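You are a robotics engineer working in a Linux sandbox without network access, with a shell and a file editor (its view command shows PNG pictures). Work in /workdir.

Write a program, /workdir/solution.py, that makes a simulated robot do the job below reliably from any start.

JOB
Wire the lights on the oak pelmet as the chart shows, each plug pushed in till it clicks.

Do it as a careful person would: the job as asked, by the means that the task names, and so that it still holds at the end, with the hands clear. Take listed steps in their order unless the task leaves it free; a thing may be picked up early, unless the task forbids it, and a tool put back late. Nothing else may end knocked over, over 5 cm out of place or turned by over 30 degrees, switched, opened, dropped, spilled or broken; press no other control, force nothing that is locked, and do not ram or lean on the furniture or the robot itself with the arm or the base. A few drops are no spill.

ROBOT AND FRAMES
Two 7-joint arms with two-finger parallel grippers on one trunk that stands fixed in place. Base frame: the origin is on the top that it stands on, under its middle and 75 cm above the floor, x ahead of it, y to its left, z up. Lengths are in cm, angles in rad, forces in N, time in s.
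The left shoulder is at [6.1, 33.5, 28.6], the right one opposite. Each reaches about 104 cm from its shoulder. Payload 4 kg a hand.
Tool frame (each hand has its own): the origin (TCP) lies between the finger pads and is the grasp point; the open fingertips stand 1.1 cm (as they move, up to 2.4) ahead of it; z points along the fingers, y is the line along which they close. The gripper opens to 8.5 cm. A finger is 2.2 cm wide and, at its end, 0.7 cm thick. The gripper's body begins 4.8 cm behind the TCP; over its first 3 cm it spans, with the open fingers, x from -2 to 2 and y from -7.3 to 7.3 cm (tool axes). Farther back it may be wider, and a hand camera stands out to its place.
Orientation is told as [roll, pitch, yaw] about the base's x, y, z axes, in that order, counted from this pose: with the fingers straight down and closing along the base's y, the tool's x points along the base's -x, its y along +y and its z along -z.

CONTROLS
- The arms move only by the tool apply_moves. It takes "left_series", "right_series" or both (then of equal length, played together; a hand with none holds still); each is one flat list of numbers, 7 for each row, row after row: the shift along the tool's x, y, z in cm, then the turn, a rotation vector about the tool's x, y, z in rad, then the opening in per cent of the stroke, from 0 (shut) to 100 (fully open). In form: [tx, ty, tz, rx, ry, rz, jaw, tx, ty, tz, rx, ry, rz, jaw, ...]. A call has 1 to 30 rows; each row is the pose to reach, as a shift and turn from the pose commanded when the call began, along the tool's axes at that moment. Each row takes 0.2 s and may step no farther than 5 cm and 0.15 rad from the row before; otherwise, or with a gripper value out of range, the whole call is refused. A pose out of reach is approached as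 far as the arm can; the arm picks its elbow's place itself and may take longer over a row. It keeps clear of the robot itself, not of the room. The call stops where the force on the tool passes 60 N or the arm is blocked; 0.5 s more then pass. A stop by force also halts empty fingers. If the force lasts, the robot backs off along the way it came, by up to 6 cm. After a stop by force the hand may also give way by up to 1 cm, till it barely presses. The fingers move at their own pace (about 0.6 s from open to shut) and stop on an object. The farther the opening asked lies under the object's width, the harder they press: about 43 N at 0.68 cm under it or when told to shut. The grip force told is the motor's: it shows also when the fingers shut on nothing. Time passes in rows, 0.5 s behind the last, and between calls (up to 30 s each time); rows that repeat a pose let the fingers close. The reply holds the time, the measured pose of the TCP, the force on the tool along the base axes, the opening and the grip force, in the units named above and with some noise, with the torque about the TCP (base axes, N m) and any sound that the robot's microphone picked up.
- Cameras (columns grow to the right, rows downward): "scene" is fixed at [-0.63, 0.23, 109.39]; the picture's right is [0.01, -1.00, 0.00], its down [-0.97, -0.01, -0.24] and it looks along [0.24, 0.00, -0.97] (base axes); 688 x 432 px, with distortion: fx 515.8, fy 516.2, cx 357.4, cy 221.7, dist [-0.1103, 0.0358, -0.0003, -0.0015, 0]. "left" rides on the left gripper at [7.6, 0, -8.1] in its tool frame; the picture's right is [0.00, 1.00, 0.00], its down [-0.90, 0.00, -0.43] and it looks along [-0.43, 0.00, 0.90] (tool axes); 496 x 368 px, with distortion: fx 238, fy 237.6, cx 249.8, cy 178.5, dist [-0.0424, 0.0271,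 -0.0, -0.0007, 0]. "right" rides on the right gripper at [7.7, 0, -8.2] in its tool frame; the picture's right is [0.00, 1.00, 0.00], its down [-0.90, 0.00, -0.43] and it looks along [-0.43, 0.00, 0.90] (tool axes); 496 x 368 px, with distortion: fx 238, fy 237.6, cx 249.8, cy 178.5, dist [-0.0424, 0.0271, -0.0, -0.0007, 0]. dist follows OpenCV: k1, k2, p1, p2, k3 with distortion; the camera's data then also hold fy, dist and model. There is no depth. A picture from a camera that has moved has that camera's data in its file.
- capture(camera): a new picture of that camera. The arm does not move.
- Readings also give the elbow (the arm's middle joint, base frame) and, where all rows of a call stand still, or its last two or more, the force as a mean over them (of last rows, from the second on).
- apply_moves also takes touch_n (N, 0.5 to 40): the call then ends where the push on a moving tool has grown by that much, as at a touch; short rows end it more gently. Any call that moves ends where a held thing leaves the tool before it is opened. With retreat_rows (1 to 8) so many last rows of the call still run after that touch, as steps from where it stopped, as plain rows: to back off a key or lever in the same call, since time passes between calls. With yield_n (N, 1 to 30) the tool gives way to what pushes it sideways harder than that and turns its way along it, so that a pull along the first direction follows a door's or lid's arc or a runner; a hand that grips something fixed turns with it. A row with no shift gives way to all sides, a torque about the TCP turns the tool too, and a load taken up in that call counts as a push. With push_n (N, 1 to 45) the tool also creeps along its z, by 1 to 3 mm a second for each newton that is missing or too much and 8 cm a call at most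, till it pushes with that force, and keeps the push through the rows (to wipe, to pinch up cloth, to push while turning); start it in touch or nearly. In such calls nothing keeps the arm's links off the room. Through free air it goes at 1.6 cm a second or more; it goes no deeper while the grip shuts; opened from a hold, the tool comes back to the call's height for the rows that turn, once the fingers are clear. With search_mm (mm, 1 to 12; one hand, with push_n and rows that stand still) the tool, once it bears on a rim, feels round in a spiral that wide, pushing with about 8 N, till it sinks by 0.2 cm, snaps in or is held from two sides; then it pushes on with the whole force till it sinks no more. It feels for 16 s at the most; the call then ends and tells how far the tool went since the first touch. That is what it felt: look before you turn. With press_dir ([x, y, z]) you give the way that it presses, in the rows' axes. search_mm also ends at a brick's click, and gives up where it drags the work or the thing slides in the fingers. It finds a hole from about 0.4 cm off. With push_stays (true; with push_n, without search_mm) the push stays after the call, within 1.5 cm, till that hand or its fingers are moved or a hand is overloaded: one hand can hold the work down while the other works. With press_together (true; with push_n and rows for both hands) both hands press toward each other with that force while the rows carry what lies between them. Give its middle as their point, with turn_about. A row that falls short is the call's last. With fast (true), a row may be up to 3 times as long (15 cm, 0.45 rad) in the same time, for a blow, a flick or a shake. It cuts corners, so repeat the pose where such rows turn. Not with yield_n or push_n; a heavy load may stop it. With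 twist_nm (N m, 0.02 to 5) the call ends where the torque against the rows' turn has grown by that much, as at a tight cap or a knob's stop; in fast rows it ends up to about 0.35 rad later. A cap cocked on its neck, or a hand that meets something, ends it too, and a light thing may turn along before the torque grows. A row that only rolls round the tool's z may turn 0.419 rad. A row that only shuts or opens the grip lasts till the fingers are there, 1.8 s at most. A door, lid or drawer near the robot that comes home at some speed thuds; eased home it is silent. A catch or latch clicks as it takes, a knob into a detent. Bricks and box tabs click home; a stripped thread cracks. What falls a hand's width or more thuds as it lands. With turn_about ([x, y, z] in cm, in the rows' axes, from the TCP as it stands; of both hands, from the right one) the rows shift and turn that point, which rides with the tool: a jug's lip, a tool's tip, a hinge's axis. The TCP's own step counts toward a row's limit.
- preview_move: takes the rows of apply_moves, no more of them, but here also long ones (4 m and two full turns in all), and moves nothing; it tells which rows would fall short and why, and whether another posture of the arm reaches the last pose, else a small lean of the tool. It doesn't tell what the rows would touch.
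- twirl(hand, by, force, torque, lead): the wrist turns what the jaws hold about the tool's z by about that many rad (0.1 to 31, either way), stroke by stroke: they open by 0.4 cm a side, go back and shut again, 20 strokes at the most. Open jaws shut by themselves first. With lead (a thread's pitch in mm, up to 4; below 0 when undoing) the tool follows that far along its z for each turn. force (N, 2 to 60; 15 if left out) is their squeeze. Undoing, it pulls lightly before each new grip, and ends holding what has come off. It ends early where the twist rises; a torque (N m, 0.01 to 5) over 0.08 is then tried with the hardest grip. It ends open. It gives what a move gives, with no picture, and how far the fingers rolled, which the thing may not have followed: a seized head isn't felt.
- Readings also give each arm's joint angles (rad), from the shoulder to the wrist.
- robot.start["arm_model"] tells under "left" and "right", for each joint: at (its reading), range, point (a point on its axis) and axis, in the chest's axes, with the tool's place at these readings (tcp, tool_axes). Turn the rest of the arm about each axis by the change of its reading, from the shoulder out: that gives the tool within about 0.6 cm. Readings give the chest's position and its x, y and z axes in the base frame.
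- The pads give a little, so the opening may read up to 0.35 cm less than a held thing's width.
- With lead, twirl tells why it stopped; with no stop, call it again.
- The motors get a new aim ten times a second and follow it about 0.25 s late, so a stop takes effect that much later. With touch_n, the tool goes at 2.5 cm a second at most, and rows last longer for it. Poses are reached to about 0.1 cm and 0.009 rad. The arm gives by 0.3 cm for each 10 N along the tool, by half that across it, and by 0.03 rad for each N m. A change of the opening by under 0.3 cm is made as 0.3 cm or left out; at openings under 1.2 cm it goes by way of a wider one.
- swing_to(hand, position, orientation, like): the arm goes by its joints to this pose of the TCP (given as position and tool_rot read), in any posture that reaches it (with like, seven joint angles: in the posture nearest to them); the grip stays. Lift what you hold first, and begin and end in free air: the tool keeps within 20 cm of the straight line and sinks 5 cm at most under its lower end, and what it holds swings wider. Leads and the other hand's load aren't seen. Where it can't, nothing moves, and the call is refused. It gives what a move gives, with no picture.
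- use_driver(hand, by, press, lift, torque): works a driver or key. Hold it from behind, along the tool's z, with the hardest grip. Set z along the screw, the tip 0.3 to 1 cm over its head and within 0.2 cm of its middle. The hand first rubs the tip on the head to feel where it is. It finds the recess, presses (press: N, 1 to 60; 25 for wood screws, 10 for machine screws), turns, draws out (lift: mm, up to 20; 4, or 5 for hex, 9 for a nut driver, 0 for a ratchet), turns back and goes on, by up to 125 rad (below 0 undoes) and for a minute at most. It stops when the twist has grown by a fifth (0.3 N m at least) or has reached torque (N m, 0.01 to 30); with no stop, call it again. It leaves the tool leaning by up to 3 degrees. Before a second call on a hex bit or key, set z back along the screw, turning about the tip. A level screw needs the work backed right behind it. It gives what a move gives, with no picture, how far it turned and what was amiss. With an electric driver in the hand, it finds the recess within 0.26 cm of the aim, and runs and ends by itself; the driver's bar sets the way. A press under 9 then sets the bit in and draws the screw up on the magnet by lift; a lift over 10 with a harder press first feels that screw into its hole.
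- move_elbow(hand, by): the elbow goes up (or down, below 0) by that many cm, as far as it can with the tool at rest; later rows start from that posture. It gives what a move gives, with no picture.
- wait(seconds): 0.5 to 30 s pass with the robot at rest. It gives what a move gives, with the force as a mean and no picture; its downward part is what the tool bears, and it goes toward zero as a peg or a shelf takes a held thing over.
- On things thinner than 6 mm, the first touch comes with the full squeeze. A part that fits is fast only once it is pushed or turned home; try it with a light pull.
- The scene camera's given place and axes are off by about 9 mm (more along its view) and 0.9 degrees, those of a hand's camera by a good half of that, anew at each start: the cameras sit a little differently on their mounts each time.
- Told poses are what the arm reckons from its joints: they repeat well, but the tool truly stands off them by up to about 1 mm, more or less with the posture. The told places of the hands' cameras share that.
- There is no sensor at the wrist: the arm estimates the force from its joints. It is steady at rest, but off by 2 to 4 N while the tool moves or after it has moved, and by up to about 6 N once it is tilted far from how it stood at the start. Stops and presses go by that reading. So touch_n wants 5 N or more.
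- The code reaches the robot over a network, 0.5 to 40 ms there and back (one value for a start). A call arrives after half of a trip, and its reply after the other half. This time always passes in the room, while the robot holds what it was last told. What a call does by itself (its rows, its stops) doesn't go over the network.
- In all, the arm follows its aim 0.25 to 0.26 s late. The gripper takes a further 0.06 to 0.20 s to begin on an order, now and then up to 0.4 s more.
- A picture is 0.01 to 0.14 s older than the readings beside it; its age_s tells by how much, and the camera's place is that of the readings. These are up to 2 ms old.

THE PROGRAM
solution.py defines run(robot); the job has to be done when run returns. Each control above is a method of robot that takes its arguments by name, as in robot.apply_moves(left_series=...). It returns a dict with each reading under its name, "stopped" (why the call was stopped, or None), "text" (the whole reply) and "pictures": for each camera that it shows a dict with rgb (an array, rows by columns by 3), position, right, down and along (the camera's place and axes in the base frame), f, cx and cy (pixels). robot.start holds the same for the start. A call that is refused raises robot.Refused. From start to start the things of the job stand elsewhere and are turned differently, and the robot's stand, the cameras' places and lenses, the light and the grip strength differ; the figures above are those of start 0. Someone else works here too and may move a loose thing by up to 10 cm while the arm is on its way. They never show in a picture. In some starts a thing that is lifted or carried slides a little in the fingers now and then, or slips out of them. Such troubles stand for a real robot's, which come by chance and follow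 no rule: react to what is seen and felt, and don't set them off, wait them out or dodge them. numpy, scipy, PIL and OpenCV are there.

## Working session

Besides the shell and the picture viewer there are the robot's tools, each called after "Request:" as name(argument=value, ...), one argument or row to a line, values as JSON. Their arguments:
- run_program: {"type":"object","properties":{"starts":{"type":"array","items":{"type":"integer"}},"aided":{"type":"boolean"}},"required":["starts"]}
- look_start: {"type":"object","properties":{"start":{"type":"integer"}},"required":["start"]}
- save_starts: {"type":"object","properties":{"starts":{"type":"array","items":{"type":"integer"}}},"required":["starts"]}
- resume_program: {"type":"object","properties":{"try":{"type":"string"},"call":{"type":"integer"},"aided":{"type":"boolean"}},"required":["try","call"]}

Start 0 reads:
time: 0.0
left_position: [43.36, 15.37, 36.12]
left_tool_rot: [0.0, 0.0, 0.002]
left_contact_force: [0.0, 0.0, 0.0]
left_torque: [0.0, 0.0, 0.0]
left_finger_gap: 8.53
left_finger_force: 0.2
left_joint angles: [0.094, 0.276, -0.471, 1.395, 0.124, 1.503, 2.581]
left_elbow: [17.1, 32.62, 69.2]
right_position: [42.3, -17.89, 36.18]
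right_tool_rot: [-0.002, 0.0, 0.002]
right_contact_force: [0.0, 0.0, 0.0]
right_torque: [0.0, 0.0, 0.0]
right_finger_gap: 8.53
right_finger_force: 0.0
right_joint angles: [-0.222, 0.283, -0.831, 1.447, 0.209, 1.504, 2.539]
right_elbow: [16.9, -36.2, 69.12]
chest position: [0.02, -0.02, 28.57]
chest axes: [[1.0, 0.0004, 0.0], [-0.0004, 1.0, 0.0], [0.0, 0.0, 1.0]]
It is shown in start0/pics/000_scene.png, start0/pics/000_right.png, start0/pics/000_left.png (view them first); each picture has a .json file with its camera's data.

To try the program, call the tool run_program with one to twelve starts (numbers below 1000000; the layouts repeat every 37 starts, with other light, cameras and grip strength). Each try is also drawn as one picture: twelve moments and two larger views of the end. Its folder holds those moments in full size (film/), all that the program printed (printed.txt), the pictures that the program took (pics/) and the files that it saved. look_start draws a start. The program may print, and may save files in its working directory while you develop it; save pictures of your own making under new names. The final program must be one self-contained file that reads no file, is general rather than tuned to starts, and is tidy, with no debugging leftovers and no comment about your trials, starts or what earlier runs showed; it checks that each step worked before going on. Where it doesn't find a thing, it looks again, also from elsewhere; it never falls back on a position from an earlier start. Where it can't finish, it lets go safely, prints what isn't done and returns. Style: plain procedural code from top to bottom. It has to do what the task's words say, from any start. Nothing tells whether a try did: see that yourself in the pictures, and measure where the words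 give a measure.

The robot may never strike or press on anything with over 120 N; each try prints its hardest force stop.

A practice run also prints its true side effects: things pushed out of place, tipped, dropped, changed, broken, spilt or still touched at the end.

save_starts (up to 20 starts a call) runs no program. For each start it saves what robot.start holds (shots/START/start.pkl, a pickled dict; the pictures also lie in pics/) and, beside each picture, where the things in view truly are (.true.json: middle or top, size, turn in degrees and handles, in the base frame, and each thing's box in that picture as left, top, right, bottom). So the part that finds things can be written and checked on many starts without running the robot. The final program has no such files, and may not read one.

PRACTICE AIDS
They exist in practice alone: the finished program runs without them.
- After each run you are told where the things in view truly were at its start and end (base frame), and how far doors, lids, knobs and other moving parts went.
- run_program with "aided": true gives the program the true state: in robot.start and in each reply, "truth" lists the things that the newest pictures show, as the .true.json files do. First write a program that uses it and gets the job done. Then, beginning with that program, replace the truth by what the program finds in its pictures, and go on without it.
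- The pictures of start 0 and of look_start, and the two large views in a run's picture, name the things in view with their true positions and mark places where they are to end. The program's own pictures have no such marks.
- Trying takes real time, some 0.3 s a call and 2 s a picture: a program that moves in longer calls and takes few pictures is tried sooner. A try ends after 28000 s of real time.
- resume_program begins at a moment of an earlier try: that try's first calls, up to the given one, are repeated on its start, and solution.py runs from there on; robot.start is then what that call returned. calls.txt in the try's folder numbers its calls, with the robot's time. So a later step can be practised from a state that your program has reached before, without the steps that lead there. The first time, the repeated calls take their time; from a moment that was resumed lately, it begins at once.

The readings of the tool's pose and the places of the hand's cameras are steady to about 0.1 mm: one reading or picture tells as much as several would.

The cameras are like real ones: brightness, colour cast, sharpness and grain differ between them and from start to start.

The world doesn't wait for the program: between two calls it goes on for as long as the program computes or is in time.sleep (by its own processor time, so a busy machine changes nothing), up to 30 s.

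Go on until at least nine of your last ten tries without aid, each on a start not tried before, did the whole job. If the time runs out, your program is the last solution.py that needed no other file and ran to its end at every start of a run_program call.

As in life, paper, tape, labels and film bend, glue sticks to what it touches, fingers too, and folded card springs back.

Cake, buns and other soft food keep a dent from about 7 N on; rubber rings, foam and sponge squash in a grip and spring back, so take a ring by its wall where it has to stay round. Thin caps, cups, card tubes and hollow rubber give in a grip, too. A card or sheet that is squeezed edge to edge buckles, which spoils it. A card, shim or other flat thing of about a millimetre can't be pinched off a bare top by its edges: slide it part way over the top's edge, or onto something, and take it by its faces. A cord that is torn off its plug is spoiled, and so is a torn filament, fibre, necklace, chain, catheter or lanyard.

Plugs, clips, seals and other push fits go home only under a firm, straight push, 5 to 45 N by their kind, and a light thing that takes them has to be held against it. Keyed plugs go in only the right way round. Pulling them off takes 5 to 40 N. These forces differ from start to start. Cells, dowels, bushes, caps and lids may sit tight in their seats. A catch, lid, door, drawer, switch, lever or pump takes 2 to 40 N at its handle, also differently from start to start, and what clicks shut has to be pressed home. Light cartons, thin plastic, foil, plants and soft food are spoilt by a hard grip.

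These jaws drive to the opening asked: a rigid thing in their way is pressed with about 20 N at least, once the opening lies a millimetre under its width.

```bash
cd /workdir; ls -laR . | head -50; cat start0/pics/*.json; nproc; free -g; python3 -V
```

```text
.:
total 16
drwxr-xr-x  4 agent agent 4096 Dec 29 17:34 .
drwxr-xr-x 22 root  root  4096 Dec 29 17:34 ..
drwxr-xr-x  2 agent agent 4096 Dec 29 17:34 pics
drwxr-xr-x  3 agent agent 4096 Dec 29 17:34 start0

./pics:
total 8
drwxr-xr-x 2 agent agent 4096 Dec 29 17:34 .
drwxr-xr-x 4 agent agent 4096 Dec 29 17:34 ..

./start0:
total 12
drwxr-xr-x 3 agent agent 4096 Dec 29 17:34 .
drwxr-xr-x 4 agent agent 4096 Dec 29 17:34 ..
drwxr-xr-x 2 agent agent 4096 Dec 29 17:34 pics

./start0/pics:
total 968
drwxr-xr-x 2 agent agent   4096 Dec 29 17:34 .
drwxr-xr-x 3 agent agent   4096 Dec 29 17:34 ..
-rw-r--r-- 1 agent agent    269 Jan  1  1970 000_left.json
-rw-r--r-- 1 agent agent 292493 Jan  1  1970 000_left.png
-rw-r--r-- 1 agent agent    272 Jan  1  1970 000_right.json
-rw-r--r-- 1 agent agent 286809 Jan  1  1970 000_right.png
-rw-r--r-- 1 agent agent    271 Jan  1  1970 000_scene.json
-rw-r--r-- 1 agent agent 382861 Jan  1  1970 000_scene.png
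{"position": [35.64, 15.35, 44.22], "right": [-0.0025, 1.0, -0.0014], "down": [0.903, 0.0029, 0.4296], "along": [0.4296, -0.0002, -0.903], "f": 238.0, "cx": 249.8, "cy": 178.5, "fy": 237.6, "dist": [-0.0424, 0.0271, -0.0, -0.0007, 0], "model": "radial", "age_s": 0.029}{"position": [34.56, -17.88, 44.33], "right": [-0.0032, 1.0, -0.0036], "down": [0.9025, 0.0044, 0.4306], "along": [0.4306, -0.0019, -0.9025], "f": 238.0, "cx": 249.8, "cy": 178.5, "fy": 237.6, "dist": [-0.0424, 0.0271, -0.0, -0.0007, 0], "model": "radial", "age_s": 0.032}{"position": [-0.63, 0.23, 109.39], "right": [0.0085, -1.0, 0.0], "down": [-0.9704, -0.0082, -0.2415], "along": [0.2415, 0.002, -0.9704], "f": 515.8, "cx": 357.4, "cy": 221.7, "fy": 516.2, "dist": [-0.1103, 0.0358, -0.0003, -0.0015, 0], "model": "radial", "age_s": 0.055}2
               total        used        free      shared  buff/cache   available
Mem:               3           0           3           0           0           3
Swap:              0           0           0
Python 3.13.15
```

View /workdir/start0/pics/000_scene.png

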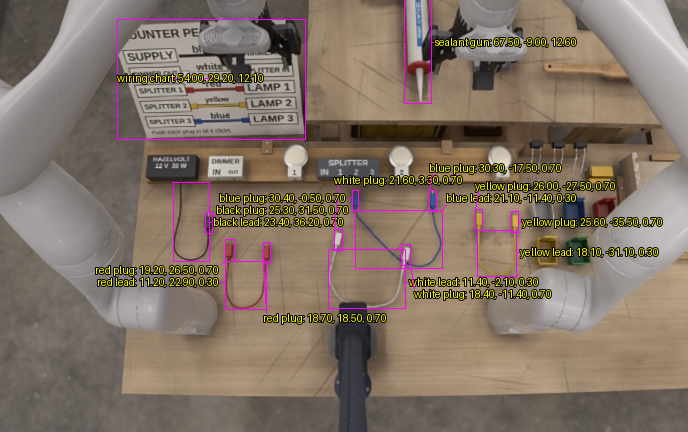

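View /workdir/start0/pics/000_left.png

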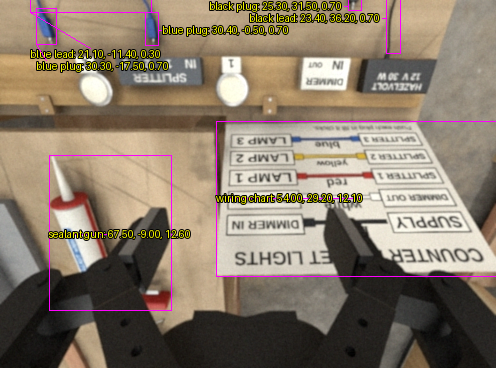

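View /workdir/start0/pics/000_right.png

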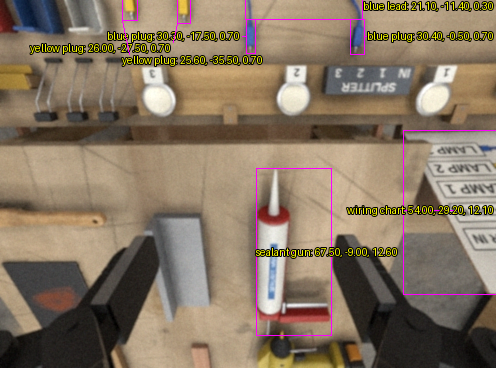

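Request:
save_starts(
  starts=[0,1,2,3,4,5,6,7,8,9,10,11,12,13,14,15,16,17,18,19],
)

```text
shots/0: start.pkl, pics/000_scene.true.json, pics/000_right.true.json, pics/000_left.true.json
shots/1: start.pkl, pics/000_scene.true.json, pics/000_right.true.json, pics/000_left.true.json
shots/2: start.pkl, pics/000_scene.true.json, pics/000_right.true.json, pics/000_left.true.json
shots/3: start.pkl, pics/000_scene.true.json, pics/000_right.true.json, pics/000_left.true.json
shots/4: start.pkl, pics/000_scene.true.json, pics/000_right.true.json, pics/000_left.true.json
shots/5: start.pkl, pics/000_scene.true.json, pics/000_right.true.json, pics/000_left.true.json
shots/6: start.pkl, pics/000_scene.true.json, pics/000_right.true.json, pics/000_left.true.json
shots/7: start.pkl, pics/000_scene.true.json, pics/000_right.true.json, pics/000_left.true.json
shots/8: start.pkl, pics/000_scene.true.json, pics/000_right.true.json, pics/000_left.true.json
shots/9: start.pkl, pics/000_scene.true.json, pics/000_right.true.json, pics/000_left.true.json
shots/10: start.pkl, pics/000_scene.true.json, pics/000_right.true.json, pics/000_left.true.json
shots/11: start.pkl, pics/000_scene.true.json, pics/000_right.true.json, pics/000_left.true.json
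shots/12: start.pkl, pics/000_scene.true.json, pics/000_right.true.json, pics/000_left.true.json
shots/13: start.pkl, pics/000_scene.true.json, pics/000_right.true.json, pics/000_left.true.json
shots/14: start.pkl, pics/000_scene.true.json, pics/000_right.true.json, pics/000_left.true.json
shots/15: start.pkl, pics/000_scene.true.json, pics/000_right.true.json, pics/000_left.true.json
shots/16: start.pkl, pics/000_scene.true.json, pics/000_right.true.json, pics/000_left.true.json
shots/17: start.pkl, pics/000_scene.true.json, pics/000_right.true.json, pics/000_left.true.json
shots/18: start.pkl, pics/000_scene.true.json, pics/000_right.true.json, pics/000_left.true.json
shots/19: start.pkl, pics/000_scene.true.json, pics/000_right.true.json, pics/000_left.true.json
```

Request:
save_starts(
  starts=[20,21,22,23,24,25,26,27,28,29,30,31,32,33,34,35,36,37,38,39],
)

```text
shots/20: start.pkl, pics/000_scene.true.json, pics/000_right.true.json, pics/000_left.true.json
shots/21: start.pkl, pics/000_scene.true.json, pics/000_right.true.json, pics/000_left.true.json
shots/22: start.pkl, pics/000_scene.true.json, pics/000_right.true.json, pics/000_left.true.json
shots/23: start.pkl, pics/000_scene.true.json, pics/000_right.true.json, pics/000_left.true.json
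shots/24: start.pkl, pics/000_scene.true.json, pics/000_right.true.json, pics/000_left.true.json
shots/25: start.pkl, pics/000_scene.true.json, pics/000_right.true.json, pics/000_left.true.json
shots/26: start.pkl, pics/000_scene.true.json, pics/000_right.true.json, pics/000_left.true.json
shots/27: start.pkl, pics/000_scene.true.json, pics/000_right.true.json, pics/000_left.true.json
shots/28: start.pkl, pics/000_scene.true.json, pics/000_right.true.json, pics/000_left.true.json
shots/29: start.pkl, pics/000_scene.true.json, pics/000_right.true.json, pics/000_left.true.json
shots/30: start.pkl, pics/000_scene.true.json, pics/000_right.true.json, pics/000_left.true.json
shots/31: start.pkl, pics/000_scene.true.json, pics/000_right.true.json, pics/000_left.true.json
shots/32: start.pkl, pics/000_scene.true.json, pics/000_right.true.json, pics/000_left.true.json
shots/33: start.pkl, pics/000_scene.true.json, pics/000_right.true.json, pics/000_left.true.json
shots/34: start.pkl, pics/000_scene.true.json, pics/000_right.true.json, pics/000_left.true.json
shots/35: start.pkl, pics/000_scene.true.json, pics/000_right.true.json, pics/000_left.true.json
shots/36: start.pkl, pics/000_scene.true.json, pics/000_right.true.json, pics/000_left.true.json
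shots/37: start.pkl, pics/000_scene.true.json, pics/000_right.true.json, pics/000_left.true.json
shots/38: start.pkl, pics/000_scene.true.json, pics/000_right.true.json, pics/000_left.true.json
shots/39: start.pkl, pics/000_scene.true.json, pics/000_right.true.json, pics/000_left.true.json
```

```bash
cd /workdir; ls shots/0 shots/0/pics; cat shots/0/pics/000_scene.true.json; python3 -c "
import pickle
d=pickle.load(open('shots/0/start.pkl','rb'))
for k,v in d.items():
    if k=='pictures':
        for c,p in v.items(): print(c,{a:(b if a!='rgb' else b.shape) for a,b in p.items()})
    else: print(k,repr(v))
"; pip list 2>/dev/null
```

```text
shots/0:
pics
start.pkl

shots/0/pics:
000_left.json
000_left.png
000_left.true.json
000_right.json
000_right.png
000_right.true.json
000_scene.json
000_scene.png
000_scene.true.json
{"time_s": 0.0, "things": [{"name": "black lead", "centre": [23.4, 36.2, 0.7], "corners": [[17.9, 32.6, 0.2], [34.1, 37.5, 3.1], [34.1, 37.5, 3.1], [18.9, 38.4, 0.2]], "top_z": 3.2, "box": [173, 182, 209, 261]}, {"name": "black plug", "centre": [25.3, 31.5, 0.7], "size": [1.4, 1.3, 4.6], "yaw": -87.0, "tilt": 90, "foot_top_z": [0.0, 1.3], "box": [205, 212, 212, 233]}, {"name": "red lead", "centre": [11.2, 22.9, 0.3], "corners": [[8.0, 20.4, 0.2], [16.6, 18.6, 0.7], [17.1, 26.6, 0.7], [7.9, 25.6, 0.2]], "top_z": 0.7, "box": [225, 261, 266, 309]}, {"name": "red plug", "centre": [19.2, 26.5, 0.7], "size": [1.4, 1.3, 4.6], "yaw": -93.0, "tilt": 90, "foot_top_z": [0.0, 1.3], "box": [225, 239, 234, 261]}, {"name": "red plug", "centre": [18.7, 18.5, 0.7], "size": [1.4, 1.3, 4.6], "yaw": -93.0, "tilt": 90, "foot_top_z": [0.0, 1.3], "box": [263, 242, 270, 263]}, {"name": "white lead", "centre": [11.4, -2.1, 0.3], "corners": [[8.3, -8.0, 0.2], [16.3, -10.9, 0.7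], [19.6, 3.7, 0.7], [9.9, 3.5, 0.2]], "top_z": 0.7, "box": [328, 249, 405, 308]}, {"name": "white plug", "centre": [21.6, 3.3, 0.7], "size": [1.4, 1.3, 4.6], "yaw": -103.0, "tilt": 90, "foot_top_z": [0.0, 1.3], "box": [334, 229, 342, 250]}, {"name": "white plug", "centre": [18.4, -11.4, 0.7], "size": [1.4, 1.3, 4.6], "yaw": -103.0, "tilt": 89, "foot_top_z": [0.0, 1.3], "box": [401, 244, 410, 265]}, {"name": "blue lead", "centre": [21.1, -11.4, 0.3], "corners": [[18.9, -8.1, 0.2], [16.9, -16.9, 0.2], [28.2, -17.5, 0.7], [28.2, -0.5, 0.7]], "top_z": 0.7, "box": [355, 210, 442, 268]}, {"name": "blue plug", "centre": [30.4, -0.5, 0.7], "size": [1.4, 1.3, 4.6], "yaw": -90.0, "tilt": 90, "foot_top_z": [0.0, 1.3], "box": [352, 190, 358, 210]}, {"name": "blue plug", "centre": [30.3, -17.5, 0.7], "size": [1.4, 1.3, 4.6], "yaw": -90.0, "tilt": 90, "foot_top_z": [0.0, 1.3], "box": [429, 190, 436, 211]}, {"name": "yellow lead", "centre": [18.1, -31.1, 0.3], "corners": [[14.7, -33.8, 0.2], [23.5, -35.4, 0.7], [23.9, -27.4, 0.7], [15.9, -27.8, 0.2]], "top_z": 0.7, "box": [477, 230, 516, 276]}, {"name": "yellow plug", "centre": [26.0, -27.5, 0.7], "size": [1.4, 1.3, 4.6], "yaw": -93.0, "tilt": 90, "foot_top_z": [0.0, 1.3], "box": [475, 209, 482, 230]}, {"name": "yellow plug", "centre": [25.6, -35.5, 0.7], "size": [1.4, 1.3, 4.6], "yaw": -93.0, "tilt": 90, "foot_top_z": [0.0, 1.3], "box": [511, 211, 518, 232]}, {"name": "wiring chart", "centre": [54.0, 29.2, 12.1], "size": [36.0, 17.1, 24.3], "yaw": -89.0, "tilt": 0, "foot_top_z": [0.0, 24.3], "box": [117, 19, 305, 139]}, {"name": "sealant gun", "centre": [67.5, -9.0, 12.6], "size": [39.0, 15.1, 5.2], "yaw": -180.0, "tilt": 0, "foot_top_z": [10.0, 15.2], "handles": [[80.8, -6.5, 12.0]], "box": [404, -13, 431, 103]}]}stopped None
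text 'time: 0.0\nleft_position: [43.36, 15.37, 36.12]\nleft_tool_rot: [0.0, 0.0, 0.002]\nleft_contact_force: [0.0, 0.0, 0.0]\nleft_torque: [0.0, 0.0, 0.0]\nleft_finger_gap: 8.53\nleft_finger_force: 0.2\nleft_joint angles: [0.094, 0.276, -0.471, 1.395, 0.124, 1.503, 2.581]\nleft_elbow: [17.1, 32.62, 69.2]\nright_position: [42.3, -17.89, 36.18]\nright_tool_rot: [-0.002, 0.0, 0.002]\nright_contact_force: [0.0, 0.0, 0.0]\nright_torque: [0.0, 0.0, 0.0]\nright_finger_gap: 8.53\nright_finger_force: 0.0\nright_joint angles: [-0.222, 0.283, -0.831, 1.447, 0.209, 1.504, 2.539]\nright_elbow: [16.9, -36.2, 69.12]\nchest position: [0.02, -0.02, 28.57]\nchest axes: [[1.0, 0.0004, 0.0], [-0.0004, 1.0, 0.0], [0.0, 0.0, 1.0]]'
time 0.0
left_position [43.36, 15.37, 36.12]
left_tool_rot [0.0, 0.0, 0.002]
left_contact_force [0.0, 0.0, 0.0]
left_torque [0.0, 0.0, 0.0]
left_finger_gap 8.53
left_finger_force 0.2
left_joint angles [0.094, 0.276, -0.471, 1.395, 0.124, 1.503, 2.581]
left_elbow [17.1, 32.62, 69.2]
right_position [42.3, -17.89, 36.18]
right_tool_rot [-0.002, 0.0, 0.002]
right_contact_force [0.0, 0.0, 0.0]
right_torque [0.0, 0.0, 0.0]
right_finger_gap 8.53
right_finger_force 0.0
right_joint angles [-0.222, 0.283, -0.831, 1.447, 0.209, 1.504, 2.539]
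right_elbow [16.9, -36.2, 69.12]
chest position [0.02, -0.02, 28.57]
chest axes [[1.0, 0.0004, 0.0], [-0.0004, 1.0, 0.0], [0.0, 0.0, 1.0]]
scene {'position': array([ -0.63,   0.23, 109.39]), 'right': array([ 0.0085, -1.    ,  0.    ]), 'down': array([-0.9704, -0.0082, -0.2415]), 'along': array([ 0.2415,  0.002 , -0.9704]), 'f': 515.8, 'cx': 357.4, 'cy': 221.7, 'fy': 516.2, 'dist': array([-0.1103,  0.0358, -0.0003, -0.0015,  0.    ]), 'model': 'radial', 'age_s': 0.055, 'rgb': (432, 688, 3)}
right {'position': array([ 34.56, -17.88,  44.33]), 'right': array([-0.0032,  1.    , -0.0036]), 'down': array([0.9025, 0.0044, 0.4306]), 'along': array([ 0.4306, -0.0019, -0.9025]), 'f': 238.0, 'cx': 249.8, 'cy': 178.5, 'fy': 237.6, 'dist': array([-0.0424,  0.0271, -0.    , -0.0007,  0.    ]), 'model': 'radial', 'age_s': 0.032, 'rgb': (368, 496, 3)}
left {'position': array([35.64, 15.35, 44.22]), 'right': array([-0.0025,  1.    , -0.0014]), 'down': array([0.903 , 0.0029, 0.4296]), 'along': array([ 4.296e-01, -2.000e-04, -9.030e-01]), 'f': 238.0, 'cx': 249.8, 'cy': 178.5, 'fy': 237.6, 'dist': array([-0.0424,  0.0271, -0.    , -0.0007,  0.    ]), 'model': 'radial', 'age_s': 0.029, 'rgb': (368, 496, 3)}
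arm_model {'left': {'at': [0.09477, 0.27524, -0.47106, 1.39399, 0.12357, 1.50203, 2.58082], 'range': [[-3.05433, 3.05433], [-2.19911, 2.19911], [-3.05433, 3.05433], [0.03491, 2.53073], [-3.05433, 3.05433], [-2.04204, 2.04204], [-3.05433, 3.05433]], 'point': [[6.0, 33.0, -12.83], [6.05, 33.54, 0.0], [11.8, 33.63, 20.25], [17.16, 32.55, 40.58], [34.46, 20.98, 39.21], [43.41, 15.36, 38.48], [43.39, 15.34, 21.74]], 'axis': [[0.0, 0.0, -1.0], [0.0947, 0.9955, 0.0], [0.2705, -0.0257, 0.9624], [0.5192, 0.8457, -0.1233], [0.8457, -0.5292, -0.0691], [0.5304, 0.8477, -0.0004], [-0.0006, -0.0001, -1.0]], 'slides': [False, False, False, False, False, False, False], 'tcp': [43.38, 15.34, 7.53], 'tool_axes': [[-1.0, -0.0016, 0.0006], [-0.0016, 1.0, -0.0001], [-0.0006, -0.0001, -1.0]]}, 'right': {'at': [-0.22131, 0.28257, -0.83147, 1.44618, 0.20979, 1.50447, 2.53945], 'range': [[-3.05433, 3.05433], [-2.19911, 2.19911], [-3.05433, 3.05433], [0.03491, 2.53073], [-3.05433, 3.05433], [-2.04204, 2.04204], [-3.05433, 3.05433]], 'point': [[6.0, -33.0, -12.83], [5.88, -33.52, 0.0], [11.47, -35.43, 20.21], [16.84, -36.2, 40.54], [33.61, -23.87, 39.27], [42.3, -17.85, 38.56], [42.29, -17.87, 21.82]], 'axis': [[0.0, 0.0, 1.0], [0.2194, 0.9756, 0.0], [-0.2721, 0.0612, -0.9603], [-0.5444, 0.8131, 0.206], [-0.8211, -0.5668, 0.0671], [-0.5682, 0.8229, -0.0018], [-0.0004, 0.002, 1.0]], 'slides': [False, False, False, False, False, False, False], 'tcp': [42.3, -17.9, 7.61], 'tool_axes': [[-1.0, -0.0022, -0.0004], [-0.0022, 1.0, -0.002], [0.0004, -0.002, -1.0]]}}
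```

```bash
cd /workdir; mkdir -p v; cat > mont.py <<'E'
import sys,cv2,numpy as np
def mont(files,out,cols,scale=1.0,labels=None):
    ims=[cv2.imread(f) if isinstance(f,str) else f for f in files]
    ims=[cv2.resize(i,None,fx=scale,fy=scale,interpolation=cv2.INTER_CUBIC) for i in ims]
    h=max(i.shape[0] for i in ims); w=max(i.shape[1] for i in ims)
    rows=(len(ims)+cols-1)//cols
    M=np.zeros((rows*h,cols*w,3),np.uint8)
    for k,i in enumerate(ims):
        r,c=divmod(k,cols); M[r*h:r*h+i.shape[0],c*w:c*w+i.shape[1]]=i
        l=labels[k] if labels else (files[k][-28:] if isinstance(files[k],str) else str(k))
        cv2.putText(M,str(l),(c*w+3,r*h+14),0,0.45,(0,255,255),1)
    cv2.imwrite(out,M)
if __name__=='__main__':
    mont(sys.argv[4:],sys.argv[1],int(sys.argv[2]),float(sys.argv[3]))
E
python3 mont.py v/a.png 3 1 shots/{0,1,2,3,4,5,6,7,8}/pics/000_scene.png; python3 mont.py v/b.png 1 2.5 shots/0/pics/000_scene.png
```

```text
(no output)
```

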